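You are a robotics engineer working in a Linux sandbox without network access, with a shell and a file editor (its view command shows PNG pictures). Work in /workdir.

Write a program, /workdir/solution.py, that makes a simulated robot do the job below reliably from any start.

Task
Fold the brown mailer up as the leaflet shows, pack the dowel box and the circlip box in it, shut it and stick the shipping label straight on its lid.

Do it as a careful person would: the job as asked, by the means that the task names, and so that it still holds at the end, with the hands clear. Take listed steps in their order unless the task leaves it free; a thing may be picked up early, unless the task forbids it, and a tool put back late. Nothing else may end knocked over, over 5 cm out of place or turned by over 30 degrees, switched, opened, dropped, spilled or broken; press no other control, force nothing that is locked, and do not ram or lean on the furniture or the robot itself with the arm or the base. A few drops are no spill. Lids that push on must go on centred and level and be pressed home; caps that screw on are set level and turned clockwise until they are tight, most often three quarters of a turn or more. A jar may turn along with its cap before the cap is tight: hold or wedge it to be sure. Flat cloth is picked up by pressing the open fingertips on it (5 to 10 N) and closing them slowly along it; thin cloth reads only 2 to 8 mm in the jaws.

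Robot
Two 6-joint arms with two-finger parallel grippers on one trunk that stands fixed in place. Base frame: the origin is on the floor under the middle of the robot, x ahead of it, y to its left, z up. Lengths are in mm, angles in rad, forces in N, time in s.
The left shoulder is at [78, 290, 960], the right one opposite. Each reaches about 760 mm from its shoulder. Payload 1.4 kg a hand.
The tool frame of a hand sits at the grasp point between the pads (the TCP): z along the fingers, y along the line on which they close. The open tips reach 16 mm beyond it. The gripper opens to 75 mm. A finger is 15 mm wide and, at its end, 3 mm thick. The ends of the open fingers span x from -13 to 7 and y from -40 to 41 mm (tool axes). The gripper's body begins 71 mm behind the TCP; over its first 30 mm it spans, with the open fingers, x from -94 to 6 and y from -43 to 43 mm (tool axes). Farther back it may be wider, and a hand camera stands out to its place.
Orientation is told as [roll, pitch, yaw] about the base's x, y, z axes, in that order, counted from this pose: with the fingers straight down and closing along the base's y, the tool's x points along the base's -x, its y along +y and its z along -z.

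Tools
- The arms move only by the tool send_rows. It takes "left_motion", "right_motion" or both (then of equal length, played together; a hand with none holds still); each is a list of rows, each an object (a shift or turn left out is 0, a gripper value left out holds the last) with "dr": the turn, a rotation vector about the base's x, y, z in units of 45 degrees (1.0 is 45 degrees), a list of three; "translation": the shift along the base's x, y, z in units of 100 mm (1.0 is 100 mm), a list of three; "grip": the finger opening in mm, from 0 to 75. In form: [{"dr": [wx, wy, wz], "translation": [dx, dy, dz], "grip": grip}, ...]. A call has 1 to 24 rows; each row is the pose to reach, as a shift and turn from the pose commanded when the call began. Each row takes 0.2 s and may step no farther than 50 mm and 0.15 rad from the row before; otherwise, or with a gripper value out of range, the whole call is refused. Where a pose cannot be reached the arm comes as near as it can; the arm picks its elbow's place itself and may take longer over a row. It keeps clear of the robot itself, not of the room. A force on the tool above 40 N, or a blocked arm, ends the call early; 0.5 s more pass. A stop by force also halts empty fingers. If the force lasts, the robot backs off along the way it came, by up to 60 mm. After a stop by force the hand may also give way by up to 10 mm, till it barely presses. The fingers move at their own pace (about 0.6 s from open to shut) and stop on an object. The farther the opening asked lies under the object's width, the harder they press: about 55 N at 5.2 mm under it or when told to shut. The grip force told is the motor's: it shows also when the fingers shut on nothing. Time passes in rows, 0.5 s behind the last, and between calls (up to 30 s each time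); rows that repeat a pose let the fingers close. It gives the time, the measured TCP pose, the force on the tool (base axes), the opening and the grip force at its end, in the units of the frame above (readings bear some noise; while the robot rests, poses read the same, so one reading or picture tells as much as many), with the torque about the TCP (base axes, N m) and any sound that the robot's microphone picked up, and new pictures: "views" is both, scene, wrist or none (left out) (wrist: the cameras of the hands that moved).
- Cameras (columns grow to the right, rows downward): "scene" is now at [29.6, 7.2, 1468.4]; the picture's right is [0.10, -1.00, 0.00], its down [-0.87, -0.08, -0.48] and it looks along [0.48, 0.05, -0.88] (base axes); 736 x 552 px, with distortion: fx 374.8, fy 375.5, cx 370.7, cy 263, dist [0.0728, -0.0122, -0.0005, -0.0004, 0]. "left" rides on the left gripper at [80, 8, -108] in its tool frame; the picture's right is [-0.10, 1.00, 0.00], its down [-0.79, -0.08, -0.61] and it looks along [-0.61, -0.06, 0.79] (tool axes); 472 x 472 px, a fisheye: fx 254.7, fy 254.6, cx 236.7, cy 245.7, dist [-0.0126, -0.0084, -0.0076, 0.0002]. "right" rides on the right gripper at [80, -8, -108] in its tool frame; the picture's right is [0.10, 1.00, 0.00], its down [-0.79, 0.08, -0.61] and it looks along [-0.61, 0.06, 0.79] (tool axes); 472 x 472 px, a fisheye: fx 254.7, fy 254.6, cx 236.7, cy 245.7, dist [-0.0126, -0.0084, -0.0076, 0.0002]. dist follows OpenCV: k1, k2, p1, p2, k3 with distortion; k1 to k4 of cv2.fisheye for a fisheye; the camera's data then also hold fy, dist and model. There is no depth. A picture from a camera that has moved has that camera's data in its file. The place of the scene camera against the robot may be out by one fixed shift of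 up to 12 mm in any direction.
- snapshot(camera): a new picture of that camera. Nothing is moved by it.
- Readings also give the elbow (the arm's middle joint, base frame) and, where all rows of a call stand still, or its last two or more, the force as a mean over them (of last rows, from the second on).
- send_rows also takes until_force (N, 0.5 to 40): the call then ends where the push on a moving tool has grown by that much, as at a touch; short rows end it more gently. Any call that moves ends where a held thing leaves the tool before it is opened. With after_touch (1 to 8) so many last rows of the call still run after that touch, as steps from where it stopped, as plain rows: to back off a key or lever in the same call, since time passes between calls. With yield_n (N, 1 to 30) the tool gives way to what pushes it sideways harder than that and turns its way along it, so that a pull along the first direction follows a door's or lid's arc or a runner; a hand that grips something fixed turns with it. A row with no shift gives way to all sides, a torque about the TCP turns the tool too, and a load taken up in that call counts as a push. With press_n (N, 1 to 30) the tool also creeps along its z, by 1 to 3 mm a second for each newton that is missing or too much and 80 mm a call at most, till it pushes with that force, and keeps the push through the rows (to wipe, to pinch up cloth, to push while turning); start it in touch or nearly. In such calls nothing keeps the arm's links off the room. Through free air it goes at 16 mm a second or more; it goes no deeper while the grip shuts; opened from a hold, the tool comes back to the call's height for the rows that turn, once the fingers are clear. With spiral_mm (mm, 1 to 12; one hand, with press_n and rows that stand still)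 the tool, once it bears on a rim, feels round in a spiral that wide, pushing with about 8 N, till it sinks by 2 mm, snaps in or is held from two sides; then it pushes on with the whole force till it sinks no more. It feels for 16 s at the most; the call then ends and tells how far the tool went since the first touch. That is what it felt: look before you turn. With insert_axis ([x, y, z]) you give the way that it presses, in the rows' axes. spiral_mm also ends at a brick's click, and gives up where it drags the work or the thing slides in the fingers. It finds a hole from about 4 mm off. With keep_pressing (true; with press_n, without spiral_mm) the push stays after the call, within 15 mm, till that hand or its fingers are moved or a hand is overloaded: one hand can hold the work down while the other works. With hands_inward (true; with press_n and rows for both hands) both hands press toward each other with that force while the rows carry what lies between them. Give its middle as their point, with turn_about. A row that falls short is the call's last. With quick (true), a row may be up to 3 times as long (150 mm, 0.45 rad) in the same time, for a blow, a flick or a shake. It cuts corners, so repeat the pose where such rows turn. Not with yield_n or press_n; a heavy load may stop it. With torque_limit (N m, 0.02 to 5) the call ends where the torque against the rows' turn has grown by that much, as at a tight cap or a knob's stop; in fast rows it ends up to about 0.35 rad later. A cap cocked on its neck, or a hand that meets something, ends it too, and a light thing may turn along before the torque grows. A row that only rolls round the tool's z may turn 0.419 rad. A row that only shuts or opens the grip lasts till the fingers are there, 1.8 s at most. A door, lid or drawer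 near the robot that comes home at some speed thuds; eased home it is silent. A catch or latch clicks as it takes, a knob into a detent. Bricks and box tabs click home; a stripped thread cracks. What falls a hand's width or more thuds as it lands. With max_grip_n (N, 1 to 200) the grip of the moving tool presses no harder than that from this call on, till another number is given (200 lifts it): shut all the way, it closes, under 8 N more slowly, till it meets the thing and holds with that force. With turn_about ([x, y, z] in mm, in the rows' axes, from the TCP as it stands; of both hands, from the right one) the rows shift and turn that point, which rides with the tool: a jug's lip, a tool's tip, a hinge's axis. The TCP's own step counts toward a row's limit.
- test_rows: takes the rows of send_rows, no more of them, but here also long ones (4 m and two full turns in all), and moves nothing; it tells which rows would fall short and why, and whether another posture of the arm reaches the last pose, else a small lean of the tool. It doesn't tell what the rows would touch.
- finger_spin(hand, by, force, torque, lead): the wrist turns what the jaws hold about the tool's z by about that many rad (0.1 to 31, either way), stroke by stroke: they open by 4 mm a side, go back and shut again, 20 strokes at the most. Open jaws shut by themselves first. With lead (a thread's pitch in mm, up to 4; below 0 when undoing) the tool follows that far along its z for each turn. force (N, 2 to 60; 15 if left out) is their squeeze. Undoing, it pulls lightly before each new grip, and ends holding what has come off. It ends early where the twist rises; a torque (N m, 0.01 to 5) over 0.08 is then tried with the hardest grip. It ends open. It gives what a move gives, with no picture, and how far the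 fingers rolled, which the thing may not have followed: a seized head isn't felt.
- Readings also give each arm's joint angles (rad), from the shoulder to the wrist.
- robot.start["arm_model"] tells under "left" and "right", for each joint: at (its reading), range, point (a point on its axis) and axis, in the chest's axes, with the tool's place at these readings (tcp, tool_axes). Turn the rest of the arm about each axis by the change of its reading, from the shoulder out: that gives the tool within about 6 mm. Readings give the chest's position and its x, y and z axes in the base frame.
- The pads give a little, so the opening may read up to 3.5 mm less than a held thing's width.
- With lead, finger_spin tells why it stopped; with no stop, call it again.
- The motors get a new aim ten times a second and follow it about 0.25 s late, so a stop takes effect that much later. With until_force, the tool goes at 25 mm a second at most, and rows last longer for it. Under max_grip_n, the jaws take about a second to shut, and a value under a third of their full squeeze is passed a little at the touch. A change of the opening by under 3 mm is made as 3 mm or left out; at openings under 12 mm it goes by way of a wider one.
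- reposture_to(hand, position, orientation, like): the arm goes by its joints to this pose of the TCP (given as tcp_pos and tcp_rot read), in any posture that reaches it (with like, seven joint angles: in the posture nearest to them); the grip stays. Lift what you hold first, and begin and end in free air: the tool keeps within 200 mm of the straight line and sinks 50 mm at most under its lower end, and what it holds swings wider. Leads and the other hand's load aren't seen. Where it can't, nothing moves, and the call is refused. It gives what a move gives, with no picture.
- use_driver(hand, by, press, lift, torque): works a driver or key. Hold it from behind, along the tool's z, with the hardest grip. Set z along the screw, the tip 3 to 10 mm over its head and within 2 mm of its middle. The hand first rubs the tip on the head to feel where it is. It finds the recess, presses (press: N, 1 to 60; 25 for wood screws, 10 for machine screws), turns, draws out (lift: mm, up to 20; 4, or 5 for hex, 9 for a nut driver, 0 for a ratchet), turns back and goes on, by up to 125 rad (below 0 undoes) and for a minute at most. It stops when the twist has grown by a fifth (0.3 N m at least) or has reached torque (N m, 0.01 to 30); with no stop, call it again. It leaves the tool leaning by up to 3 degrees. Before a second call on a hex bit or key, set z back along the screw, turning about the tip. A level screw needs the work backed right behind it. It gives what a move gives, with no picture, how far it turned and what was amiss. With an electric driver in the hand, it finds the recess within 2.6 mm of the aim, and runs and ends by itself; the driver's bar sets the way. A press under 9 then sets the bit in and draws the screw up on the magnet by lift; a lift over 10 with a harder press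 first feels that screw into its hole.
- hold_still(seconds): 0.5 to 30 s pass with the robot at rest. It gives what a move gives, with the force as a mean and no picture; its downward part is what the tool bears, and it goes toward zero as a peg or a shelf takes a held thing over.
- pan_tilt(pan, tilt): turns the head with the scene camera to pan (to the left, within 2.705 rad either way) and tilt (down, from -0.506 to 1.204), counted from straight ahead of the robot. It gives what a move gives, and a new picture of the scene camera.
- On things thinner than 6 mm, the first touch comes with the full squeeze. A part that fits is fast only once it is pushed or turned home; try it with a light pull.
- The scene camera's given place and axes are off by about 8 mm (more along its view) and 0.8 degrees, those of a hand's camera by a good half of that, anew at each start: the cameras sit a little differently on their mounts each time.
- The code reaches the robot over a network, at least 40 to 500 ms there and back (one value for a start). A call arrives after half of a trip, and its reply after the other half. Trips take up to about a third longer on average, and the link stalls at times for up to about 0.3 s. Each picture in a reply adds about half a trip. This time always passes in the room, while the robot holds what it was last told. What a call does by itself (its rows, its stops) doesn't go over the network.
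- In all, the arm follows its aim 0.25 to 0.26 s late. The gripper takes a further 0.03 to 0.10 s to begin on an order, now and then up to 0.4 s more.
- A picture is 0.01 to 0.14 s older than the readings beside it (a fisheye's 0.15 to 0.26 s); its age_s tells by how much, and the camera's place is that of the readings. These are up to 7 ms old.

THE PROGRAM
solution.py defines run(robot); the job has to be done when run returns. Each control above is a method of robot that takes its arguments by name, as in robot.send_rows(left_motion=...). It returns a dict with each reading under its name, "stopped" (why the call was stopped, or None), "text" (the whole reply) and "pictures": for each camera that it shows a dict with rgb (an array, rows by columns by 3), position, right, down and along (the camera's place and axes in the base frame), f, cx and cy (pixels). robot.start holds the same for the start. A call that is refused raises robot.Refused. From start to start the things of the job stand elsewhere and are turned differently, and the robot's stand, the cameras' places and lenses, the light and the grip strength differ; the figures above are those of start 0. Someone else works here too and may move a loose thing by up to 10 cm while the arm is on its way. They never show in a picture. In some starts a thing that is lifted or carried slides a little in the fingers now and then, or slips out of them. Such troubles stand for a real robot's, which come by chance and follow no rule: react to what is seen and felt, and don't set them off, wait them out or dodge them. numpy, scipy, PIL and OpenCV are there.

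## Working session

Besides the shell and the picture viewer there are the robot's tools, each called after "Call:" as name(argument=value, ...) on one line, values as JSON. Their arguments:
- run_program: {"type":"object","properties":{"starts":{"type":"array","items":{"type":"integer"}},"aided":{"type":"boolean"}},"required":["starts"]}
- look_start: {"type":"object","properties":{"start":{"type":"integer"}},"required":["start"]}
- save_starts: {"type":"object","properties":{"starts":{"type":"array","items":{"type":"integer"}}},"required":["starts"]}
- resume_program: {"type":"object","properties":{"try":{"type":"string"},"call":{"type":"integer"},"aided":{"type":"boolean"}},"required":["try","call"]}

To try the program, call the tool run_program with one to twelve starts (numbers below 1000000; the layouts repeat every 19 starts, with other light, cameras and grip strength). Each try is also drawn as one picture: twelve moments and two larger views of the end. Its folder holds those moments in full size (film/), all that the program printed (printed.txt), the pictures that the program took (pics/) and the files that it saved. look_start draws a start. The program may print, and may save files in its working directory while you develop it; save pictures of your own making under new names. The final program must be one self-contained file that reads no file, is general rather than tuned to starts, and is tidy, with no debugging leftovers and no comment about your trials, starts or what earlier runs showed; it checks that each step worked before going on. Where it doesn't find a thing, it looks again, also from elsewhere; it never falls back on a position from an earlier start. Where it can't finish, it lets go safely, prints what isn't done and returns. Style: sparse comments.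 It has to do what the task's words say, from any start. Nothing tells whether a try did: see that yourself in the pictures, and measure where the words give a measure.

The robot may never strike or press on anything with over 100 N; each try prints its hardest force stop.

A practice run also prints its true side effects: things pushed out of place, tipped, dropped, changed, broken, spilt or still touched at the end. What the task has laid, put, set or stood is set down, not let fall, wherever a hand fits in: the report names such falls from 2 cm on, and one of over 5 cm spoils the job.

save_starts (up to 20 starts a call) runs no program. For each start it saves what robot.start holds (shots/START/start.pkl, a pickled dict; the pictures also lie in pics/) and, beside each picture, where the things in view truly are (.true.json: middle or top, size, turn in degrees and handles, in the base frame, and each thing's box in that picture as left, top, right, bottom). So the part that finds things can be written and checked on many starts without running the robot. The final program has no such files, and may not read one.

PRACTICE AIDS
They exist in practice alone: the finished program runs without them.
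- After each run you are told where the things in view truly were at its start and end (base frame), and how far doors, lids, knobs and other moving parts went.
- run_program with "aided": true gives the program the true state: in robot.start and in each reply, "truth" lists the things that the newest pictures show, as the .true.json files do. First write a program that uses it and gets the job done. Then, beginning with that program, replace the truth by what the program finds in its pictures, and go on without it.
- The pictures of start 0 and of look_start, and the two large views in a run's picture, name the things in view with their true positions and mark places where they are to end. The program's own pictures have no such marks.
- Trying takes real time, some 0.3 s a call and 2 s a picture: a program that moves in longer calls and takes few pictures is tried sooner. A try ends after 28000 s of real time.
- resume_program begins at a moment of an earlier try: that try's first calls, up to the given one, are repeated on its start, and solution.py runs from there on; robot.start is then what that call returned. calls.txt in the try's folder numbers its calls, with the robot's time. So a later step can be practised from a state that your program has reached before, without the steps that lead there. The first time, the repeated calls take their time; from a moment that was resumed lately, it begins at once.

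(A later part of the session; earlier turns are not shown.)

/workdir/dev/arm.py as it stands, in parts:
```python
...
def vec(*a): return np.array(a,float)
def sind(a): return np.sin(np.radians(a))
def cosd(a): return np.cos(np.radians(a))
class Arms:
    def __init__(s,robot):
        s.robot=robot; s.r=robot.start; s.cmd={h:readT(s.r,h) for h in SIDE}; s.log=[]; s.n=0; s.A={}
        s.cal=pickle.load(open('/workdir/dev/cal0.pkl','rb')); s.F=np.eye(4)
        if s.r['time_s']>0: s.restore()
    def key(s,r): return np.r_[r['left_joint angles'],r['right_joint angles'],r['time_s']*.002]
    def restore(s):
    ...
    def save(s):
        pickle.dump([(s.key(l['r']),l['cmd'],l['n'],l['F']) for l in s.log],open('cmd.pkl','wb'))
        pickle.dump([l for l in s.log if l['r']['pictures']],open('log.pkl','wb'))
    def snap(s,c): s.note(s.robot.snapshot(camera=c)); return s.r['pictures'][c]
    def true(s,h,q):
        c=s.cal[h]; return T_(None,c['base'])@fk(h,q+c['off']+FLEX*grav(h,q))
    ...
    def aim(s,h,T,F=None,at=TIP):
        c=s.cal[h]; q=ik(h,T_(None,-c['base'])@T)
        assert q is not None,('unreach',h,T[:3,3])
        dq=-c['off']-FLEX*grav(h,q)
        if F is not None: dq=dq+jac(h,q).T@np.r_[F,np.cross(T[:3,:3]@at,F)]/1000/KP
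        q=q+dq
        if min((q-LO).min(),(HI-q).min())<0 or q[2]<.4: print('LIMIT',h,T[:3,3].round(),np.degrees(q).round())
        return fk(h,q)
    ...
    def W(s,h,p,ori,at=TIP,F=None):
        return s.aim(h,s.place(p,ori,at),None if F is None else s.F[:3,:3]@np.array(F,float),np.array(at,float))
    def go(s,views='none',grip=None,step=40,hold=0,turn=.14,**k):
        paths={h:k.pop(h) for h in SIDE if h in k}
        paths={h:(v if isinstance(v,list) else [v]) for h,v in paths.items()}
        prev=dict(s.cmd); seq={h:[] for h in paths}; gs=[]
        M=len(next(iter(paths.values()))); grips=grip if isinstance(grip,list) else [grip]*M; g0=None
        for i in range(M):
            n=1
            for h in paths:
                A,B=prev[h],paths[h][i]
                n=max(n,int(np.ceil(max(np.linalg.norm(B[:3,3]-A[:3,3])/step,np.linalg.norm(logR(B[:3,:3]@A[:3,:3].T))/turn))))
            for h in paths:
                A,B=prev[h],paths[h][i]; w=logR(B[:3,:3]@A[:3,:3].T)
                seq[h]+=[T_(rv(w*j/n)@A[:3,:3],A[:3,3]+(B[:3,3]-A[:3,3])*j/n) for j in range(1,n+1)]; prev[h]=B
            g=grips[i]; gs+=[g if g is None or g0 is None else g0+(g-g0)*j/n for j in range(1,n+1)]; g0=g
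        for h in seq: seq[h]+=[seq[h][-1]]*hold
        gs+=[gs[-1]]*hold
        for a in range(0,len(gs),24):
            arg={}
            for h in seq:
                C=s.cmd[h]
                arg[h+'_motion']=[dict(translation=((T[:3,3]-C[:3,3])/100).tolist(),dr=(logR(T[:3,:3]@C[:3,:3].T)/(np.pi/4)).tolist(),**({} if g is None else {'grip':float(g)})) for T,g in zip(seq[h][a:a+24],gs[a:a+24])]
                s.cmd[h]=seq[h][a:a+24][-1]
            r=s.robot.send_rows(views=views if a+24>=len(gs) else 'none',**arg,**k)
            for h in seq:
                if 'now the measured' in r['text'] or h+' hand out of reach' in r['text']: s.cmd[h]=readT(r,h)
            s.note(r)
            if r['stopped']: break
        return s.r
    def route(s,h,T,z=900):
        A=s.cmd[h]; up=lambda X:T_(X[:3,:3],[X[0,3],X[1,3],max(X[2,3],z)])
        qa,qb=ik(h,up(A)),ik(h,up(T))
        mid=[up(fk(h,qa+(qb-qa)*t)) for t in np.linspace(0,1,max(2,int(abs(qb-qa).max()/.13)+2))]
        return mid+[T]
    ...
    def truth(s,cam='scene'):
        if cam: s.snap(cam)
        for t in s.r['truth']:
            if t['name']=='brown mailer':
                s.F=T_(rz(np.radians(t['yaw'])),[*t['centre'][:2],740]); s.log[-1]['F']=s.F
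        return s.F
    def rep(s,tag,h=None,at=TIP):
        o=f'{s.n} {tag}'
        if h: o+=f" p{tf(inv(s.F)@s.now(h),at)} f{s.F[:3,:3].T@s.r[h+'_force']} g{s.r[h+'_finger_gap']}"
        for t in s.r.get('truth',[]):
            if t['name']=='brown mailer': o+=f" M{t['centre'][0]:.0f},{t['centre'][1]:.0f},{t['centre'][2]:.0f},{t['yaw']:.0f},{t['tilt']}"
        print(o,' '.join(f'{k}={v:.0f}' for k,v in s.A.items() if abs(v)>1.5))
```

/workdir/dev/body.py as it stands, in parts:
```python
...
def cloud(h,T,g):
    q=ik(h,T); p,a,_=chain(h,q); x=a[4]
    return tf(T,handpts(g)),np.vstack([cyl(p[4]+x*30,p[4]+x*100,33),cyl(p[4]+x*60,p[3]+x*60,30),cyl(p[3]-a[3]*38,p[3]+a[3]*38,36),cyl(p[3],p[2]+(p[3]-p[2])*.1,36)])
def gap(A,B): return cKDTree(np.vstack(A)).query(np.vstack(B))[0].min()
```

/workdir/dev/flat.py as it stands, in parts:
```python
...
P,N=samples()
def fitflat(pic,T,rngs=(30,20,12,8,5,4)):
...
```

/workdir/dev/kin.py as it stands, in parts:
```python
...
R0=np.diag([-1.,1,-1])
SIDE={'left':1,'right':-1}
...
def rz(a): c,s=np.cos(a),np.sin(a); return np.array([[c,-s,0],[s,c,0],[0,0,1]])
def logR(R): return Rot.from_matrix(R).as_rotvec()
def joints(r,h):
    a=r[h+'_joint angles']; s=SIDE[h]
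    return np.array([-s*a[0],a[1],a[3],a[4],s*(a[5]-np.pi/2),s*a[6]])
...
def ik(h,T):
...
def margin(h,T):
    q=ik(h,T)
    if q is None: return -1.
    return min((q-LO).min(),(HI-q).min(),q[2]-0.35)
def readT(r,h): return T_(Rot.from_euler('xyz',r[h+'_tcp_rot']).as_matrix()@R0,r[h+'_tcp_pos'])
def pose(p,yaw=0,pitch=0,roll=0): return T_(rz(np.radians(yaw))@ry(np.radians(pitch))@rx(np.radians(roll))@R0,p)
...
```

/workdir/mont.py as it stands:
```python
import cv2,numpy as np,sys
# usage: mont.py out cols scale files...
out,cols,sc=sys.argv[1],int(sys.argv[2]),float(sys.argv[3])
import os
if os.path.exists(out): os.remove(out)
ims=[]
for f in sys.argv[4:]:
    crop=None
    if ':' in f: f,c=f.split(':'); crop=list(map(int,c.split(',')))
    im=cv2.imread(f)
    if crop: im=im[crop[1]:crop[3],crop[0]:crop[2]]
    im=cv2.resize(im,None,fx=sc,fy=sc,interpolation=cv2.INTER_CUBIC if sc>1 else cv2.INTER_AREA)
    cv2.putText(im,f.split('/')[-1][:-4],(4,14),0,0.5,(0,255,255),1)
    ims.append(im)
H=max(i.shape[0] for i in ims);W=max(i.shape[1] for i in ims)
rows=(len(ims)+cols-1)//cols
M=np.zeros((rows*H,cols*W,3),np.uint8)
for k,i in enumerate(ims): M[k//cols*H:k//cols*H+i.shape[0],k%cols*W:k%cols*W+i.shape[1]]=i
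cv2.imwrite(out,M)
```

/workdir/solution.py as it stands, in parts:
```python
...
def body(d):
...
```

```bash
cd /workdir && sed -i "s/; s.log\[-1\]\['F'\]=s.F/\n                if s.log: s.log[-1]['F']=s.F/" dev/arm.py && cat > dev/dry.py <<'E'
# usage: dry.py [try call]  - kinematic dry run of solution.py
import sys,os,runpy; sys.path.insert(0,'/workdir/dev')
from arm import *
import body
class Refused(Exception): pass
class Fake:
    Refused=Refused
    def __init__(s):
        s.start=pickle.load(open('/workdir/shots/0/start.pkl','rb')); s.t=0; s.n=0
        s.tr=[dict(name='brown mailer',centre=[323,43,741],yaw=-91,tilt=0)]
        s.cmd={h:readT(s.start,h) for h in SIDE}; s.g={h:75 for h in SIDE}
        if len(sys.argv)>2:
            f=glob.glob(f'/workdir/runs/{sys.argv[1]}*/cmd.pkl')[0]
            k,s.cmd,s.n,F=[x for x in pickle.load(open(f,'rb')) if x[2]==int(sys.argv[2])][0]
            s.tr[0].update(centre=[*F[:2,3],741],yaw=np.degrees(np.arctan2(F[1,0],F[0,0])))
            s.cmd=dict(s.cmd); s.start={**s.reply(),'left_joint angles':k[:7],'right_joint angles':k[7:14],'time_s':k[14]/.002}
        if os.environ.get('M'): x,y,a=map(float,os.environ['M'].split(',')); s.tr[0].update(centre=[x,y,741],yaw=a)
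        s.start['truth']=s.tr
    def reply(s):
        r=dict(stopped=None,text='',time_s=s.t,pictures={c:None for c in('scene','left','right')},truth=s.tr)
        for h,e in SIDE.items():
            T=s.cmd[h]; q=ik(h,T)
            if q is None: q=np.zeros(6)
            r.update({h+'_tcp_pos':T[:3,3],h+'_tcp_rot':Rot.from_matrix(T[:3,:3]@R0).as_euler('xyz'),h+'_force':np.zeros(3),h+'_moment':np.zeros(3),h+'_finger_gap':s.g[h],h+'_grip_force':0,h+'_joint angles':[-e*q[0],q[1],0,q[2],q[3],e*q[4]+np.pi/2,e*q[5]]})
        return r
    def snapshot(s,camera): s.n+=1; return s.reply()
    def hold_still(s,seconds): s.n+=1; return s.reply()
    def send_rows(s,left_motion=None,right_motion=None,**k):
        s.n+=1; C=dict(s.cmd); rows={h:m for h,m in(('left',left_motion),('right',right_motion)) if m}; N=len(next(iter(rows.values()))); s.t+=.2*N+.5; worst=99; low=999; plate=99
        for i in range(N):
            for h,m in rows.items():
                T=T_(rv(np.array(m[i]['dr'])*np.pi/4)@C[h][:3,:3],C[h][:3,3]+np.array(m[i]['translation'])*100); P=s.cmd[h]
                assert np.linalg.norm(T[:3,3]-P[:3,3])<=50 and np.linalg.norm(logR(T[:3,:3]@P[:3,:3].T))<=.15
                s.cmd[h]=T; s.g[h]=m[i].get('grip',s.g[h])
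                if margin(h,T)<0: print('DRY limit',s.n,i,h,None if ik(h,T) is None else np.degrees(ik(h,T)).round())
            if i%2==0 or i==N-1:
              try:
                cl={h:body.cloud(h,Arms.true(s,h,ik(h,s.cmd[h])),s.g[h]) for h in SIDE}; worst=min(worst,body.gap(cl['left'],cl['right']))
                for h in rows:
                    P=np.vstack(cl[h]); low=min(low,P[len(body.FING)*2:,2].min()-740)
                    plate=min(plate,np.hypot(np.maximum(P[:,0]-160,0),np.maximum(abs(P[:,2]-885)-8,0)).min())
              except TypeError: pass
        if worst<20 or low<15 or plate<25: print(f'DRY call {s.n}: hands gap {worst:.0f} body height {low:.0f} plate {plate:.0f}')
        return s.reply()
Fake.cal=pickle.load(open('/workdir/dev/cal0.pkl','rb'))
os.chdir('/tmp'); f=Fake()
if not os.environ.get('V'): Arms.rep=lambda *a,**k:None
runpy.run_path('/workdir/solution.py')['run'](f); print('dry ok',f.n,'calls',round(f.t),'s')
E
M=351,20,-93 python dev/dry.py
```

```text
LIMIT right [493. -90. 854.] [17. 69. 27. 90. 39. 55.]
DRY limit 4 2 right [-16.  36.  77.  89.  18.  30.]
DRY limit 4 3 right [-16.  36.  75.  92.  18.  30.]
DRY limit 4 4 right [-16.  36.  74.  94.  18.  31.]
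DRY limit 4 5 right [-16.  37.  72.  96.  18.  31.]
DRY limit 4 6 right [-16.  37.  71.  98.  18.  32.]
DRY limit 4 7 right [-16.  37.  70. 100.  18.  32.]
DRY limit 4 8 right [-16.  37.  69. 102.  18.  33.]
2.7134623527526855Traceback (most recent call last):
  File "/workdir/dev/dry.py", line 48, in <module>
    runpy.run_path('/workdir/solution.py')['run'](f); print('dry ok',f.n,'calls',round(f.t),'s')
    ~~~~~~~~~~~~~~~~~~~~~~~~~~~~~~~~~~~~~~~~~~~~~^^^
  File "/workdir/solution.py", line 18, in run
    try: body(d)
         ~~~~^^^
  File "/workdir/solution.py", line 30, in body
    d.go(right=[d.W(h,E(a),(70,pit,8+min(a,30)*.6),at,-out*2.5) for a in aa],step=7,views='wrist'); d.rep(f'up {aa[-1]}',h,at)
                ~~~^^^^^^^^^^^^^^^^^^^^^^^^^^^^^^^^^^^^^^^^^^^^
  File "/workdir/dev/arm.py", line 47, in W
    return s.aim(h,s.place(p,ori,at),None if F is None else s.F[:3,:3]@np.array(F,float),np.array(at,float))
           ~~~~~^^^^^^^^^^^^^^^^^^^^^^^^^^^^^^^^^^^^^^^^^^^^^^^^^^^^^^^^^^^^^^^^^^^^^^^^^^^^^^^^^^^^^^^^^^^^
  File "/workdir/dev/arm.py", line 39, in aim
    assert q is not None,('unreach',h,T[:3,3])
           ^^^^^^^^^^^^^
AssertionError: ('unreach', 'right', array([482.5, -90.2, 868.8]))
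```

Call:
resume_program(try="015_start0", call=17, aided=true)

```text
start 0: the program crashed; ended at 47 s after 4 calls; force stops 0; side effects: mb mailer is still touched; mb mailer front is still touched; picture: runs/017_start0/film.png
truly, at the start (base frame, mm): brown mailer middle [323.0, 43.0, 741.0], turned -91.0 degrees; dowel box middle [564.0, -256.0, 748.0], turned -102.0 degrees; brown mailer inside top [327.0, 42.0, 743.0], turned -91.0 degrees; circlip box middle [464.0, -216.0, 749.0], turned -3.0 degrees; shipping label middle [511.0, 326.0, 815.0], turned -60.0 degrees; brown mailer left outer wall middle [325.0, 162.0, 741.0], turned to -0.0 degrees (shut 90.0, open 0.0); brown mailer left wall top middle [326.0, 195.0, 741.0], turned to 0.0 degrees (shut 90.0, open 0.0); brown mailer left front ear middle [242.0, 153.0, 741.0], turned to -0.0 degrees (shut 90.0, open 0.0); brown mailer left inner wall middle [326.0, 229.0, 741.0], turned to 0.0 degrees (shut 90.0, open 0.0); brown mailer left back ear middle [408.0, 150.0, 741.0], turned to 0.0 degrees (shut 90.0, open 0.0); brown mailer front wall middle [239.0, 44.0, 741.0], turned to 0.0 degrees (shut 90.0, open 0.0); brown mailer back wall middle [408.0, 41.0, 741.0], turned to -0.0 degrees (shut 90.0, open 0.0); brown mailer left lid wing middle [493.0, 139.0, 741.0], turned to 0.0 degrees (shut 90.0, open 0.0); brown mailer lid middle [491.0, 40.0, 741.0], turned to -0.0 degrees (shut 90.0, open 0.0); brown mailer right front ear middle [238.0, -65.0, 741.0], turned to -0.0 degrees (shut 90.0, open 0.0); brown mailer right outer wall middle [321.0, -76.0, 741.0], turned to -0.0 degrees (shut 90.0, open 0.0)
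truly, at the end (base frame, mm): brown mailer middle [351.0, 20.0, 742.0], turned -93.0 degrees; dowel box middle [564.0, -256.0, 748.0], turned -102.0 degrees; brown mailer inside top [355.0, 20.0, 743.0], turned -93.0 degrees; circlip box middle [464.0, -216.0, 749.0], turned -3.0 degrees; shipping label middle [511.0, 326.0, 815.0], turned -60.0 degrees; brown mailer front wall middle [267.0, 24.0, 741.0], turned to -0.0 degrees (shut 90.0, open 0.0); brown mailer left front ear middle [273.0, 133.0, 742.0], turned to 0.0 degrees (shut 90.0, open 0.0); brown mailer left outer wall middle [356.0, 139.0, 742.0], turned to 0.0 degrees (shut 90.0, open 0.0); brown mailer right lid wing middle [514.0, -87.0, 742.0], turned to 0.7 degrees (shut 90.0, open 0.0); brown mailer right back ear middle [429.0, -92.0, 742.0], turned to 0.1 degrees (shut 90.0, open 0.0); brown mailer left wall top middle [358.0, 173.0, 742.0], turned to 0.4 degrees (shut 90.0, open 0.0); brown mailer lid middle [518.0, 12.0, 742.0], turned to -0.1 degrees (shut 90.0, open 0.0); brown mailer right front ear middle [263.0, -85.0, 742.0], turned to 0.0 degrees (shut 90.0, open 0.0); brown mailer back wall middle [435.0, 16.0, 742.0], turned to 0.1 degrees (shut 90.0, open 0.0); brown mailer left inner wall middle [359.0, 206.0, 742.0], turned to -0.0 degrees (shut 90.0, open 0.0); brown mailer left back ear middle [439.0, 125.0, 742.0], turned to 0.1 degrees (shut 90.0, open 0.0)
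truly, parts that move: brown mailer left outer wall turns from 90 (shut) to 0 (open) degrees: -0 at the start, -0 to -0 on the way, 0 at the end; brown mailer left wall top turns from 90 (shut) to 0 (open) degrees: 0 at the start, 0 to 0.4 on the way, 0.4 at the end; brown mailer left front ear turns from 90 (shut) to 0 (open) degrees: -0 at the start, -0 to -0 on the way, 0 at the end; brown mailer left inner wall turns from 90 (shut) to 0 (open) degrees: 0 at the start, 0 to 0 on the way, -0 at the end; brown mailer left back ear turns from 90 (shut) to 0 (open) degrees: 0 at the start, 0 to 0.1 on the way, 0.1 at the end; brown mailer front wall turns from 90 (shut) to 0 (open) degrees: 0 at the start, 0 to 0 on the way, -0 at the end; brown mailer back wall turns from 90 (shut) to 0 (open) degrees: -0 at the start, -0 to 0.1 on the way, 0.1 at the end; brown mailer left lid wing turns from 90 (shut) to 0 (open) degrees: 0 at the start, 0 to 0 on the way, 0 at the end
19 edge p[109.  196.8  -2.7] f[ 3.8 -0.4  3.1] g74.9 M351,20,742,-93,0 
20 up 10 p[104.4 183.9  34.4] f[ 0.6 -2.   0. ] g74.9 M351,20,742,-93,0 
LIMIT right [493. -90. 854.] [17. 69. 27. 90. 39. 55.]
21 up 25 p[100.1 157.5  82.5] f[ 1.  -3.5  0.6] g74.9 M351,20,742,-93,0 
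15.994208097457886
Traceback (most recent call last):
  File "solution.py", line 18, in run
    try: body(d)
         ~~~~^^^
  File "solution.py", line 30, in body
    d.go(right=[d.W(h,E(a),(70,pit,8+min(a,30)*.6),at,-out*2.5) for a in aa],step=7,views='wrist'); d.rep(f'up {aa[-1]}',h,at)
                ~~~^^^^^^^^^^^^^^^^^^^^^^^^^^^^^^^^^^^^^^^^^^^^
  File "/workdir/dev/arm.py", line 47, in W
    return s.aim(h,s.place(p,ori,at),None if F is None else s.F[:3,:3]@np.array(F,float),np.array(at,float))
           ~~~~~^^^^^^^^^^^^^^^^^^^^^^^^^^^^^^^^^^^^^^^^^^^^^^^^^^^^^^^^^^^^^^^^^^^^^^^^^^^^^^^^^^^^^^^^^^^^
  File "/workdir/dev/arm.py", line 39, in aim
    assert q is not None,('unreach',h,T[:3,3])
           ^^^^^^^^^^^^^
AssertionError: ('unreach', 'right', array([482.5, -90.2, 868.8]))
```

```bash
cd /workdir && ls runs/017_start0/pics; python mont.py v/a.png 3 1.2 runs/017_start0/pics/00[2-4]_right.png; grep -v '^!!' runs/009_start0/printed.txt | head -40 | cut -c1-150; grep -v '^!!' runs/010_start0/printed.txt | head -30 | cut -c1-150
```

```text
027_right.json
027_right.png
028_right.json
028_right.png
030_right.json
030_right.png
3 hold [62.6  0.9  1.9] [ 0.1  0.8 17. ] g 74.9 M[323.0, 43.0, 741.0],-91.0,0
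(0, -6, -5) 2 [-212.3   -2.1    1.6] [-3.9 -1.3  3.2] [-211.9   -2.5   18.4] [-1.1 -0.3 -0.9] M[323.0, 43.0, 741.0],-91.0,0 liw=2 lwt=3 low=5 [753.0]
(0, 4, -5) 2 [-213.7    0.7    1.2] [-3.8  0.4  3.6] [-212.     0.1   18.1] [-0.5 -0.  -1.5] M[323.0, 43.0, 741.0],-91.0,0 liw=2 lwt=3 low=6 [754.0]
(0, -6, -15) 2 [-212.7   -0.8    2.3] [-3.5  0.9  3.3] [-210.4   -0.8   20. ] [-0.5 -0.  -0.5] M[323.0, 43.0, 741.0],-91.0,0 liw=1 lwt=1 [743.0]
(0, 8, -15) 2 [-213.3    1.5    2.2] [-3.3  0.   3.4] [-212.7    0.4   16.9] [-0.4  0.3 -0.2] M[323.0, 43.0, 741.0],-91.0,0 liw=2 lwt=2 low=5 [752.0]
(0, -10, -35) 2 [-213.8   -0.4    3.5] [-4.4  0.3  4.1] [-212.5   -2.7   20.9] [0.2 0.6 0.2] M[323.0, 43.0, 741.0],-91.0,0 liw=1 lwt=1 [743.0]
(0, 10, -35) 2 [-212.9    1.1    3.7] [-3.5  0.1  3.4] [-209.3   -2.1   20.4] [-0.5  0.5  0.4] M[323.0, 43.0, 741.0],-91.0,0 liw=1 lwt=1 [743.0]
(0, 0, -60) 2 [-216.2    0.7    3.2] [-3.2  0.7  3.5] [-210.3   -2.8   20.9] [-1.   1.1 -2.2] M[323.0, 43.0, 741.0],-91.0,0 liw=1 lwt=1 [743.0]
(0, -6, -5) 5 [-210.9   -3.1    1.9] [-7.1  0.7  1.4] [-210.3   -3.1   19.5] [-3.8 -0.4 -0.3] M[323.0, 42.0, 741.0],-91.0,0 liw=4 lwt=4 low=5 [754.0]
(0, 4, -5) 5 [-211.9   -0.4    1.6] [-7.2  0.7  3.1] [-210.9   -1.5   16.9] [-3.9  0.3 -0.5] M[323.0, 42.0, 741.0],-91.0,0 liw=3 lwt=4 low=4 [753.0]
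(0, -6, -15) 5 [-211.3   -0.7    2.4] [-7.  -1.   3.5] [-210.9   -1.3   19. ] [-4.2  1.  -0.2] M[323.0, 42.0, 741.0],-91.0,0 liw=3 lwt=4 low=5 [754.0]
(0, 8, -15) 5 [-211.5    1.3    2.6] [-7.2  1.5  4. ] [-210.9    0.1   17.1] [-5.   0.5  0.2] M[323.0, 42.0, 741.0],-91.0,0 liw=3 lwt=4 low=4 [752.0]
49 !! ['stopped in row 10 (left hand): the force on the tool passed its limit at 40 N (the readings are from after the stop); the commanded pose is no
(0, -10, -35) 5 [-218.8   -2.4    3.5] [0.1 0.2 0.1] [-196.8   -9.    24.3] [-0.8  0.2 -1.1] M[323.0, 40.0, 741.0],-91.0,0 liw=1 lwt=1 [742.0]
(0, 10, -35) 5 [-205.4   -1.1    3.7] [-3.1  0.8  1.9] [-198.4   -3.1   22.5] [-0.8  0.5 -0.2] M[324.0, 34.0, 741.0],-93.0,0 liw=1 lwt=1 [743.0]
(0, 0, -60) 5 [-205.3   -3.     3.3] [-2.7  1.1  2.5] [-202.3   -3.1   24.3] [ 0.1 -0.5 -0.7] M[323.0, 33.0, 741.0],-93.0,0 liw=1 [742.0]
(90, 0, 0) 2 [-205.8   -3.6    1.2] [-2.3 -0.8  4. ] [-205.7   -3.5   20.9] [ 0.4 -0.5 -0.2] M[324.0, 33.0, 741.0],-93.0,0 liw=1 [742.0]
(90, 7, 0) 2 [-206.2   -4.3    2.9] [-2.5  0.1  2.7] [-206.2   -4.    21.1] [-0.6  0.5  0.5] M[324.0, 34.0, 741.0],-93.0,0 liw=1 [742.0]
(90, 20, 0) 2 [-207.9   -5.1    6.1] [ 0.  -0.6 -0.1] [-207.1   -5.5   25.2] [ 0.3  0.3 -0.6] M[324.0, 34.0, 741.0],-93.0,0 liw=1 [742.0]
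(90, 0, 0) 5 [-202.9   -4.5    1.4] [-3.8  0.6  0.6] [-195.7   -6.    22.6] [-0.6 -0.5 -1. ] M[324.0, 32.0, 741.0],-93.0,0 low=1 [743.0]
(90, 7, 0) 5 [-201.6   -1.6    3.5] [-3.7 -0.4  3. ] [-197.4   -7.    21.4] [-0.   0.1  0.3] M[324.0, 30.0, 741.0],-93.0,0 [742.0]
(90, 20, 0) 5 [-197.7   -9.8    8.8] [-0.5  0.2  0.4] [-196.3   -8.7   29.3] [-1.   0.5 -1.8] M[324.0, 31.0, 741.0],-93.0,0 [742.0]
3 hold [62.2  1.2  2. ] [ 1.2  0.7 16.7] g 74.9 M[323.0, 43.0, 741.0],-91.0,0
6 40 [-126.9   79.5   23.5] [-3.2  0.8  0.4] g 74.9 M[323.0, 42.0, 741.0],-91.0,0 lbe=26
7 at 60 [-116.9   76.9   32.2] [-1.4 -0.  -0.3] g 74.9 M[323.0, 42.0, 741.0],-91.0,0 lbe=13
8   off [-120.7   82.1   16.8] [0.9 0.6 0.5] g 74.9 M[323.0, 42.0, 741.0],-91.0,0 lbe=13
9 at 90 [-88.2  81.4  40.3] [-0.8 -2.2 -0.5] g 74.9 M[323.0, 42.0, 741.0],-91.0,0 lbe=13
10   off [-119.9   81.8   17.8] [ 0.3 -0.4  1.2] g 74.9 M[323.0, 42.0, 741.0],-91.0,0 lbe=13
11 at 110 [-74.9  81.3  37.8] [-1.8  2.2  0. ] g 74.9 M[323.0, 42.0, 741.0],-91.0,0 lbe=13
12   off [-120.7   82.    18.7] [-0.2 -0.1 -0.1] g 74.9 M[323.0, 42.0, 741.0],-91.0,0 lbe=13
13 at 130 [-73.9  80.3  38.1] [-5.8 -3.   3.7] g 74.6 M[323.0, 42.0, 741.0],-91.0,0 lbe=13
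14   off [-120.8   81.8   18.2] [0.8 0.  0.7] g 74.9 M[323.0, 42.0, 741.0],-91.0,0 lbe=13
15 at 150 [-72.6  80.9  37.9] [-8.7 -2.6  7.4] g 74.4 M[323.0, 42.0, 741.0],-91.0,0 lbe=13
16   off [-120.5   82.6   17.8] [-0.1 -0.9  0.5] g 74.9 M[323.0, 42.0, 741.0],-91.0,0 lbe=13
5 M[323.0, 42.0, 741.0],-91.0,0 lbe=13
30 M[323.0, 42.0, 741.0],-91.0,0 lbe=13
30 M[323.0, 42.0, 741.0],-91.0,0 lbe=13
23 40 [-107.6  -73.3   27.8] [ 0.5  1.2 -0.8] g 74.9 M[323.0, 42.0, 741.0],-91.0,0 lfe=1
24 !! ['the left forearm leant on something, up to 4 N']
24 at 125 [-111.8  -85.8   47.6] [-17.   -2.    8.2] g 73.4 M[321.0, 40.0, 741.0],-90.0,0 lfe=1
25 !! ['the left forearm leant on something, up to 6 N']
25   off [-120.8  -76.5   18.8] [ 1.1 -0.4  0.1] g 74.9 M[321.0, 39.0, 741.0],-90.0,0 lfe=1
5 M[321.0, 39.0, 741.0],-90.0,0 lfe=1
30 M[321.0, 39.0, 741.0],-90.0,0 lfe=1
30 M[321.0, 39.0, 741.0],-90.0,0 lfe=1[ WARN:0@0.010] global loadsave.cpp:275 findDecoder imread_('runs/017_start0/pics/00[2-4]_right.png'): can't open/read file: check file path/integrity
Traceback (most recent call last):
  File "/workdir/mont.py", line 12, in <module>
    im=cv2.resize(im,None,fx=sc,fy=sc,interpolation=cv2.INTER_CUBIC if sc>1 else cv2.INTER_AREA)
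cv2.error: OpenCV(4.12.0) /io/opencv/modules/imgproc/src/resize.cpp:4208: error: (-215:Assertion failed) !ssize.empty() in function 'resize'
```

View /workdir/v/a.png

```text
The path /workdir/v/a.png does not exist. Please provide a valid path.
```

```bash
cd /workdir && python mont.py v/a.png 3 1.2 runs/017_start0/pics/0*_right.png; cat runs/017_start0/calls.txt | tail -8
```

```text
14 27.3 s send_rows
15 28.9 s send_rows
16 31.1 s send_rows
17 34.6 s send_rows
18 36.8 s send_rows
19 40.6 s send_rows
20 43.8 s send_rows
21 46.6 s send_rows
```

View /workdir/v/a.png

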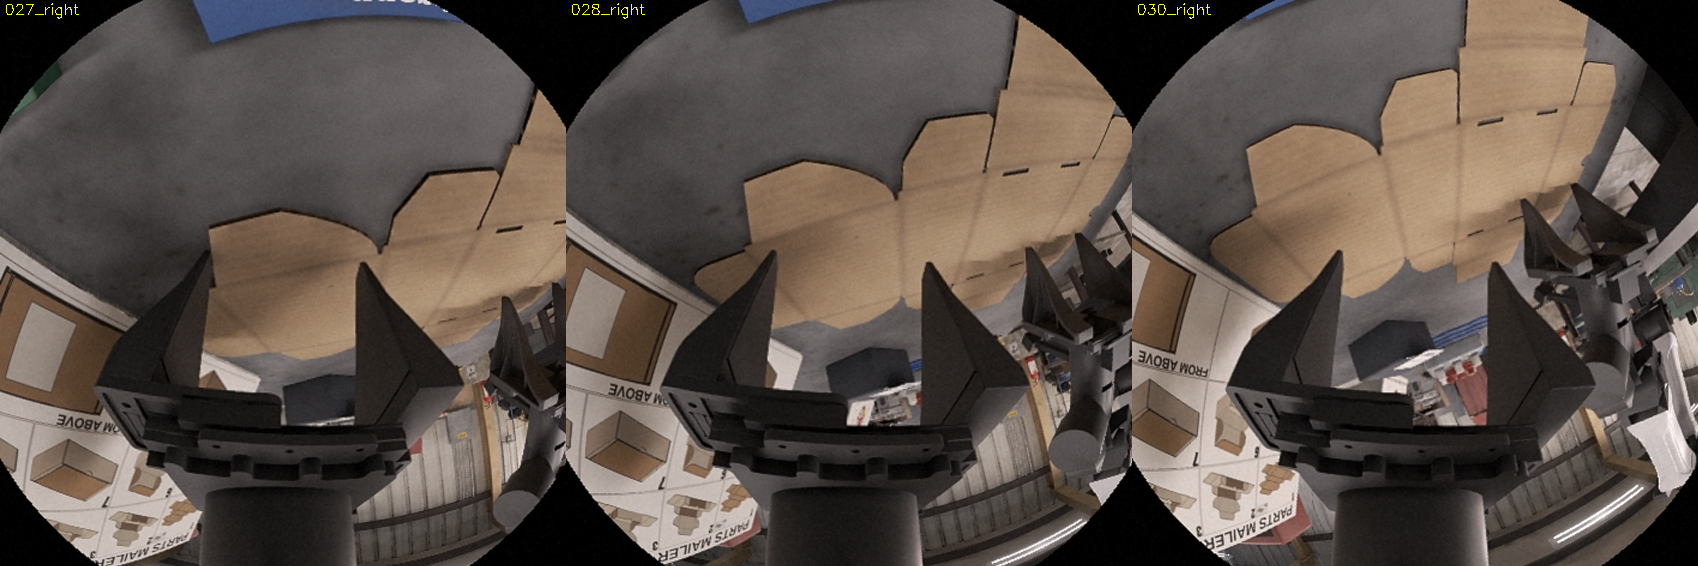

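```bash
cd /workdir && cat > dev/seen.py <<'E'
import sys; sys.path.insert(0,'/workdir/dev')
from arm import *
from flat import fitflat
class R: start=pickle.load(open('/workdir/shots/0/start.pkl','rb'))
d=Arms(R)
log=pickle.load(open(glob.glob(f'/workdir/runs/{sys.argv[1]}*/log.pkl')[0],'rb')); h=sys.argv[2]; at=np.array(eval(sys.argv[3]))
for l in log:
    r=l['r']
    if h not in r['pictures']: continue
    pic={k:(np.array(v,float) if isinstance(v,list) else v) for k,v in r['pictures'][h].items()}
    M=d.cal[h]['C']; F=l['F']
    T=d.true(h,joints(r,h))
    C,_,n,res=fitflat(pic,inv(F)@T@M)
    H=C@inv(M); N=inv(F)@T
    print(l['n'],n,round(res,2),'seen',tf(H,at),'read',tf(N,at),'cmd',tf(inv(F)@d.true(h,ik(h,l['cmd'][h])),at),'rot',np.degrees(logR(H[:3,:3]@N[:3,:3].T)),'q',np.degrees(joints(r,h)).round(),np.degrees(ik(h,l['cmd'][h])-joints(r,h)))
E
python dev/seen.py 017 right "(7,-37.5,16)"; python -c "
import pickle,numpy as np
np.set_printoptions(precision=3,suppress=True)
print(pickle.load(open('/workdir/dev/cal0.pkl','rb')))"; python dev/seen.py 013 left "(7,0,16)"
```

```text
19 68 0.27 seen [112.8 202.3   0.4] read [109.  196.8  -2.7] cmd [101.9 165.  -18.7] rot [-0.4  0.8  0.3] q [19. 61. 63. 48. 28. 46.] [ 1.2  1.2  1.2  2.8  2.7 -0.9]
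20 107 0.4 seen [109.6 187.1  36.2] read [104.4 183.9  34.4] cmd [100.1 181.   32.2] rot [ 0.7  0.2 -0.9] q [18. 63. 50. 64. 33. 49.] [ 0.3  0.7 -0.8  0.7  0.8  0.1]
21 139 0.3 seen [101.2 158.6  82.4] read [100.1 157.5  82.5] cmd [100.2 159.5  83.8] rot [ 0.2  0.6 -0.2] q [18. 67. 32. 87. 39. 54.] [-0.3  2.3 -4.7  2.9  0.4  0.7]
{'left': {'off': array([-0.004, -0.025,  0.003, -0.024,  0.028, -0.094]), 'base': array([-4.856, -6.626, -0.996]), 'C': array([[  -0.1  ,   -0.786,   -0.61 ,   77.153],
       [   0.995,   -0.079,   -0.062,    7.114],
       [   0.001,   -0.613,    0.79 , -107.181],
       [   0.   ,    0.   ,    0.   ,    1.   ]])}, 'right': {'off': array([ 0.025, -0.015,  0.   , -0.037, -0.068, -0.014]), 'base': array([-5.438,  1.396,  1.383]), 'C': array([[   0.095,   -0.782,   -0.616,   81.98 ],
       [   0.995,    0.071,    0.064,   -9.242],
       [  -0.006,   -0.619,    0.785, -112.889],
       [   0.   ,    0.   ,    0.   ,    1.   ]])}}
5 81 0.16 seen [-2.6 47.9  3.3] read [-3.2 64.7  2.7] cmd [-12.5  74.9 -14.6] rot [-0.1 -0.2 -0.5] q [-35.  42. 100.  28. -17. -49.] [ 0.7  2.5  0.3 -3.2  2.5 -1.1]
6 53 0.1 seen [ 44.8 -21.5 -24.6] read [26.3 63.2  2.7] cmd [ 37.2  48.3 -17.9] rot [  8.6 -12.6  19.8] q [-38.  45.  94.  31. -17. -45.] [-1.1  2.7  0.8 -2.6 -2.8  0.2]
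7 101 0.29 seen [ 8.3 48.9  2.9] read [30.3 64.2  2.3] cmd [  9.6  41.2 -24.7] rot [-0.2 -0.8 -2.2] q [-39.  43.  98.  23. -11. -22.] [0.1 2.8 1.8 1.3 0.6 1.3]
8 109 0.3 seen [23.4 49.6  3.7] read [42.4 67.9  2.9] cmd [ 11.4  44.7 -24. ] rot [-0.1 -0.3 -1.3] q [-39.  46.  92.  31. -21. -52.] [ 0.3  2.7  1.7  3.5  2.4 -1.2]
9 93 0.21 seen [13.7 46.1 14.6] read [12.6 46.9 15.5] cmd [12.2 50.6 20. ] rot [0.  0.1 0.1] q [-39.  43.  93.  33. -18. -45.] [ 0.2 -0.6 -0.  -0.   0.3 -0. ]
```

```bash
cd /workdir && cat > dev/steps.py <<'E'
from arm import *
import time
def drag(d,G,pts,f=6,gain=1.45):
    F0=d.F; c=np.mean([pts[h] for h in pts],0)
    a=logR(G[:3,:3]@F0[:3,:3].T)[2]*gain; p0=tf(F0,c); p1=p0+(tf(G,c)-p0)*gain; n=int(abs(a)/.1)+1
    at=lambda h,t:p0+(p1-p0)*t+rz(a*t)@(tf(F0,pts[h])-p0)
    P=lambda h,t,z,F=None:d.aim(h,pose(at(h,t)+[0,0,z],-50*SIDE[h],-20)@T_(None,-CA),F,CA)
    u=lambda h,t:(lambda v:v/np.linalg.norm(v))(at(h,t+.01)-at(h,t))
    d.go(**{h:[P(h,0,40),P(h,0,10)] for h in pts},grip=0)
    d.go(**{h:[P(h,0,0),P(h,0,0,vec(0,0,-f))]+[P(h,t,0,u(h,t)*f*.5+[0,0,-f]) for t in np.linspace(0,1,n+1)]+[P(h,1,0,vec(0,0,-1)),P(h,1,25)] for h in pts},step=14); d.rep('dragged')
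    d.truth(None)
def hold(d,h,p,ori,f=20,g=75):
    p=np.array(p,float)
    d.go(**{h:d.route(h,d.W(h,p+[0,0,12],ori,CA),830)},grip=g)
    d.go(**{h:[d.W(h,p-[0,0,1],ori,CA),d.W(h,p,ori,CA,[0,0,-f])]},step=8,hold=1); d.rep('hold',h,CA)
def wrap(body):
    def run(robot):
        d=Arms(robot); t=time.time()
        try: body(d)
        finally: d.save(); print('real',round(time.time()-t))
    return run
E
cat > solution.py <<'E'
import sys; sys.path.insert(0,'/workdir/dev')
from steps import *
@wrap
def run(d):
    d.go(left=pose([330,250,900],-60,-20),right=pose([330,-200,900],60,-20),grip=0)
    d.truth()
    pts={'left':vec(-125,20,3),'right':vec(125,20,3)}
    drag(d,T_(rz(np.radians(-113)),[350,75,740]),pts)
    d.go(left=pose([330,200,900],-80,-20),right=pose([420,-200,900],50,-10),grip=75)
    hold(d,'left',(-40,-67,3),(-80,-30,0))
    d.truth(None)
    h='right'; pit=-8; ori=(70,pit,8); at=vec(7,-37.5,16); e=vec(108,203,0); out=vec(.346,.938,0)
    d.go(right=[d.W(h,e+out*10+[0,0,60],ori,at),d.W(h,e+out*10+[0,0,6],ori,at)])
    d.go(right=[d.W(h,e+out*10,ori,at,[0,0,-3])]*2+[d.W(h,e,ori,at,-out*7+[0,0,-2])],step=8,hold=1,views='wrist'); d.rep('edge',h,at)
    def E(a):
        b=a*.65; return vec(108,54+61*cosd(a)+88*cosd(a+b),61*sind(a)+88*sind(a+b))
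    for aa in((1,3,6,10),(15,20,25),(30,35,40),(45,50,55,60)):
        d.go(right=[d.W(h,E(a),(70,pit-min(a,40)*.4,8+min(a,30)*.3),at,-out*max(1.5,5-a*.25)) for a in aa],step=7,views='wrist'); d.rep(f'up {aa[-1]}',h,at)
    d.snap('scene')
E
M=350,75,-113 python dev/dry.py
```

```text
real 1/workdir/dev/steps.py:8: RuntimeWarning: invalid value encountered in divide
  u=lambda h,t:(lambda v:v/np.linalg.norm(v))(at(h,t+.01)-at(h,t))
numpy/linalg/_linalg.py:2431: RuntimeWarning: invalid value encountered in det
  r = _umath_linalg.det(a, signature=signature)
Traceback (most recent call last):
  File "/workdir/dev/dry.py", line 48, in <module>
    runpy.run_path('/workdir/solution.py')['run'](f); print('dry ok',f.n,'calls',round(f.t),'s')
    ~~~~~~~~~~~~~~~~~~~~~~~~~~~~~~~~~~~~~~~~~~~~~^^^
  File "/workdir/dev/steps.py", line 19, in run
    try: body(d)
         ~~~~^^^
  File "/workdir/solution.py", line 8, in run
    drag(d,T_(rz(np.radians(-113)),[350,75,740]),pts)
    ~~~~^^^^^^^^^^^^^^^^^^^^^^^^^^^^^^^^^^^^^^^^^^^^^
  File "/workdir/dev/steps.py", line 10, in drag
    d.go(**{h:[P(h,0,0),P(h,0,0,vec(0,0,-f))]+[P(h,t,0,u(h,t)*f*.5+[0,0,-f]) for t in np.linspace(0,1,n+1)]+[P(h,1,0,vec(0,0,-1)),P(h,1,25)] for h in pts},step=14); d.rep('dragged')
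    ~~~~^^^^^^^^^^^^^^^^^^^^^^^^^^^^^^^^^^^^^^^^^^^^^^^^^^^^^^^^^^^^^^^^^^^^^^^^^^^^^^^^^^^^^^^^^^^^^^^^^^^^^^^^^^^^^^^^^^^^^^^^^^^^^^^^^^^^^^^^^^^^^^^^^^^^^^^^^^^
  File "/workdir/dev/arm.py", line 57, in go
    n=max(n,int(np.ceil(max(np.linalg.norm(B[:3,3]-A[:3,3])/step,np.linalg.norm(logR(B[:3,:3]@A[:3,:3].T))/turn))))
                                                                                ~~~~^^^^^^^^^^^^^^^^^^^^^
  File "/workdir/dev/kin.py", line 8, in logR
    def logR(R): return Rot.from_matrix(R).as_rotvec()
                        ~~~~~~~~~~~~~~~^^^
  File "scipy/spatial/transform/_rotation.pyx", line 1159, in scipy.spatial.transform._rotation.Rotation.from_matrix
numpy.linalg.LinAlgError: SVD did not converge
```

```bash
cd /workdir && python - <<'E'
s=open('dev/steps.py').read()
s=s.replace("v/np.linalg.norm(v)","v/(np.linalg.norm(v)+1e-9)").replace("d.rep('dragged')\n","d.rep('dragged')\n    if type(d.robot).__name__=='Fake': d.robot.tr[0].update(centre=G[:3,3],yaw=np.degrees(np.arctan2(G[1,0],G[0,0])))\n")
open('dev/steps.py','w').write(s)
E
python dev/dry.py 2>&1 | tail -20 | cut -c1-200
```

```text
real 6
dry ok 14 calls 29 s
```

Call:
run_program(starts=[0], aided=true)

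```text
start 0: the program ran to its end; ended at 35 s after 14 calls; force stops 0; side effects: mb mailer is still touched; mb mailer front is still touched; picture: runs/018_start0/film.png
truly, at the start (base frame, mm): brown mailer middle [323.0, 43.0, 741.0], turned -91.0 degrees; dowel box middle [564.0, -256.0, 748.0], turned -102.0 degrees; brown mailer inside top [327.0, 42.0, 743.0], turned -91.0 degrees; circlip box middle [464.0, -216.0, 749.0], turned -3.0 degrees; shipping label middle [511.0, 326.0, 815.0], turned -60.0 degrees; brown mailer left outer wall middle [325.0, 162.0, 741.0], turned to -0.0 degrees (shut 90.0, open 0.0); brown mailer left wall top middle [326.0, 195.0, 741.0], turned to 0.0 degrees (shut 90.0, open 0.0); brown mailer left front ear middle [242.0, 153.0, 741.0], turned to -0.0 degrees (shut 90.0, open 0.0); brown mailer left inner wall middle [326.0, 229.0, 741.0], turned to 0.0 degrees (shut 90.0, open 0.0); brown mailer left back ear middle [408.0, 150.0, 741.0], turned to 0.0 degrees (shut 90.0, open 0.0); brown mailer front wall middle [239.0, 44.0, 741.0], turned to 0.0 degrees (shut 90.0, open 0.0); brown mailer back wall middle [408.0, 41.0, 741.0], turned to -0.0 degrees (shut 90.0, open 0.0); brown mailer left lid wing middle [493.0, 139.0, 741.0], turned to 0.0 degrees (shut 90.0, open 0.0); brown mailer lid middle [491.0, 40.0, 741.0], turned to -0.0 degrees (shut 90.0, open 0.0); brown mailer right front ear middle [238.0, -65.0, 741.0], turned to -0.0 degrees (shut 90.0, open 0.0); brown mailer right outer wall middle [321.0, -76.0, 741.0], turned to -0.0 degrees (shut 90.0, open 0.0)
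truly, at the end (base frame, mm): brown mailer middle [356.0, 78.0, 742.0], turned -113.0 degrees; dowel box middle [564.0, -256.0, 748.0], turned -102.0 degrees; brown mailer inside top [360.0, 76.0, 743.0], turned -113.0 degrees; circlip box middle [464.0, -216.0, 749.0], turned -3.0 degrees; shipping label middle [511.0, 326.0, 815.0], turned -60.0 degrees; brown mailer front wall middle [279.0, 111.0, 741.0], turned to -0.0 degrees (shut 90.0, open 0.0); brown mailer left front ear middle [323.0, 211.0, 742.0], turned to 0.0 degrees (shut 90.0, open 0.0); brown mailer left outer wall middle [403.0, 187.0, 742.0], turned to 0.0 degrees (shut 90.0, open 0.0); brown mailer left wall top middle [417.0, 218.0, 742.0], turned to 0.4 degrees (shut 90.0, open 0.0); brown mailer right front ear middle [236.0, 11.0, 742.0], turned to 0.0 degrees (shut 90.0, open 0.0); brown mailer back wall middle [434.0, 44.0, 742.0], turned to 0.0 degrees (shut 90.0, open 0.0); brown mailer left inner wall middle [430.0, 248.0, 742.0], turned to -0.0 degrees (shut 90.0, open 0.0); brown mailer left back ear middle [475.0, 144.0, 742.0], turned to 0.1 degrees (shut 90.0, open 0.0); brown mailer right outer wall middle [309.0, -31.0, 742.0], turned to -0.0 degrees (shut 90.0, open 0.0); brown mailer right back ear middle [389.0, -55.0, 742.0], turned to 0.0 degrees (shut 90.0, open 0.0); brown mailer right wall top middle [295.0, -63.0, 742.0], turned to 0.3 degrees (shut 90.0, open 0.0)
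truly, parts that move: brown mailer left outer wall turns from 90 (shut) to 0 (open) degrees: -0 at the start, -0 to -0 on the way, 0 at the end; brown mailer left wall top turns from 90 (shut) to 0 (open) degrees: 0 at the start, 0 to 0.4 on the way, 0.4 at the end; brown mailer left front ear turns from 90 (shut) to 0 (open) degrees: -0 at the start, -0 to -0 on the way, 0 at the end; brown mailer left inner wall turns from 90 (shut) to 0 (open) degrees: 0 at the start, 0 to 0 on the way, -0 at the end; brown mailer left back ear turns from 90 (shut) to 0 (open) degrees: 0 at the start, 0 to 0.1 on the way, 0.1 at the end; brown mailer front wall turns from 90 (shut) to 0 (open) degrees: 0 at the start, 0 to 0 on the way, -0 at the end; brown mailer back wall turns from 90 (shut) to 0 (open) degrees: -0 at the start, -0 to -0 on the way, 0 at the end; brown mailer left lid wing turns from 90 (shut) to 0 (open) degrees: 0 at the start, 0 to 0.1 on the way, 0.1 at the end
4 dragged M356,78,742,-113,0 
7 hold p[-43.6 -66.7   1.7] f[-0.5  1.2 19.6] g74.9 M356,78,742,-113,0 
9 edge p[109.2 196.1  -0.4] f[2.1 5.7 3.1] g74.9 M356,78,742,-113,0 
10 up 10 p[103.4 180.6  31.6] f[-1.2  1.2 -0.1] g74.9 M356,78,742,-113,0 
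11 up 25 p[106.2 166.5  80.2] f[-2.   2.9  0. ] g74.9 M356,78,742,-113,0 
12 up 40 p[107.2 128.  116.8] f[-0.5  1.5  0.3] g74.9 M356,78,742,-113,0 
13 up 60 p[106.4  63.3 137.2] f[-0.7  0.3  0.2] g74.9 M356,78,742,-113,0 
real 38
```

```bash
cd /workdir && python dev/seen.py 018 right "(7,-37.5,16)"; python mont.py v/a.png 2 3 runs/018_start0/pics/009_right.png:120,140,340,300 runs/018_start0/pics/010_right.png:120,140,340,300
```

```text
9 74 0.21 seen [108.6 202.9  -0.2] read [109.2 196.1  -0.4] cmd [ 98.8 153.7 -11.2] rot [-1.5  1.   0.9] q [25. 65. 55. 59. 16. 21.] [ 2.4  0.9  1.1  1.7  5.7 -1.6]
10 149 0.27 seen [102.8 181.9  31.4] read [103.4 180.6  31.6] cmd [103.4 181.9  33.8] rot [-0.3  0.   0.6] q [25. 58. 61. 58. 21. 22.] [-0.2 -0.5  0.4 -0.3  0.2  0.4]
11 180 0.34 seen [104.9 167.4  80. ] read [106.2 166.5  80.2] cmd [105.4 165.7  83.1] rot [-0.6  0.1  0.8] q [24. 46. 72. 55. 26. 23.] [-0.  -0.5  0.3 -0.1  0.4  0.2]
12 208 0.36 seen [106.5 132.5 116.2] read [107.2 128.  116.8] cmd [105.7 127.1 119.1] rot [-0.4  0.1  0.5] q [26. 32. 87. 47. 29. 21.] [ 0.1 -0.2 -0.2  0.2  0.3  0.1]
13 201 0.4 seen [106.2  67.  137.5] read [106.4  63.3 137.2] cmd [105.9  62.  139.6] rot [-0.3  0.1  0.6] q [33. 22. 97. 43. 27. 13.] [ 0.2 -0.5  0.2 -0.2 -0.1 -0.3][ WARN:0@0.012] global loadsave.cpp:275 findDecoder imread_('runs/018_start0/pics/009_right.png'): can't open/read file: check file path/integrity
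Traceback (most recent call last):
  File "/workdir/mont.py", line 11, in <module>
    if crop: im=im[crop[1]:crop[3],crop[0]:crop[2]]
                ~~^^^^^^^^^^^^^^^^^^^^^^^^^^^^^^^^^
TypeError: 'NoneType' object is not subscriptable
```

View /workdir/v/a.png

```text
The path /workdir/v/a.png does not exist. Please provide a valid path.
```

```bash
cd /workdir && cat > show.py <<'E'
# show.py run cols scale [spec...]  spec = n or n+cam letter (s/l/r) [:x0,y0,x1,y1]; no spec = all
import sys,glob,pickle,cv2,numpy as np,os
if os.path.exists('v/a.png'): os.remove('v/a.png')
log=pickle.load(open(glob.glob(f'runs/{sys.argv[1]}*/log.pkl')[0],'rb')); cols,sc=int(sys.argv[2]),float(sys.argv[3])
P={f"{l['n']}{c[0]}":p['rgb'] for l in log for c,p in l['r']['pictures'].items()}; print(list(P))
ims=[]
for sp in sys.argv[4:] or P:
    k,*c=sp.split(':')
    for kk in ([k] if k in P else [x for x in P if x[:-1]==k or x[-1]==k]):
        im=P[kk][:,:,::-1]
        if c: a=list(map(int,c[0].split(','))); im=im[a[1]:a[3],a[0]:a[2]]
        elif kk[-1]=='s': im=im[30:400,130:602]
        else: im=im[:370]
        im=cv2.resize(im,None,fx=sc,fy=sc,interpolation=cv2.INTER_CUBIC if sc>1 else cv2.INTER_AREA); cv2.putText(im,kk,(4,16),0,.6,(0,255,255),2); ims.append(im)
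H=max(i.shape[0] for i in ims);W=max(i.shape[1] for i in ims); M=np.zeros(((len(ims)+cols-1)//cols*H,cols*W,3),np.uint8)
for k,i in enumerate(ims): M[k//cols*H:k//cols*H+i.shape[0],k%cols*W:k%cols*W+i.shape[1]]=i
cv2.imwrite('v/a.png',M)
E
python show.py 018 2 3 9r:120,140,340,300 10r:120,140,340,300
```

```text
['2s', '9r', '10r', '11r', '12r', '13r', '14s']
```

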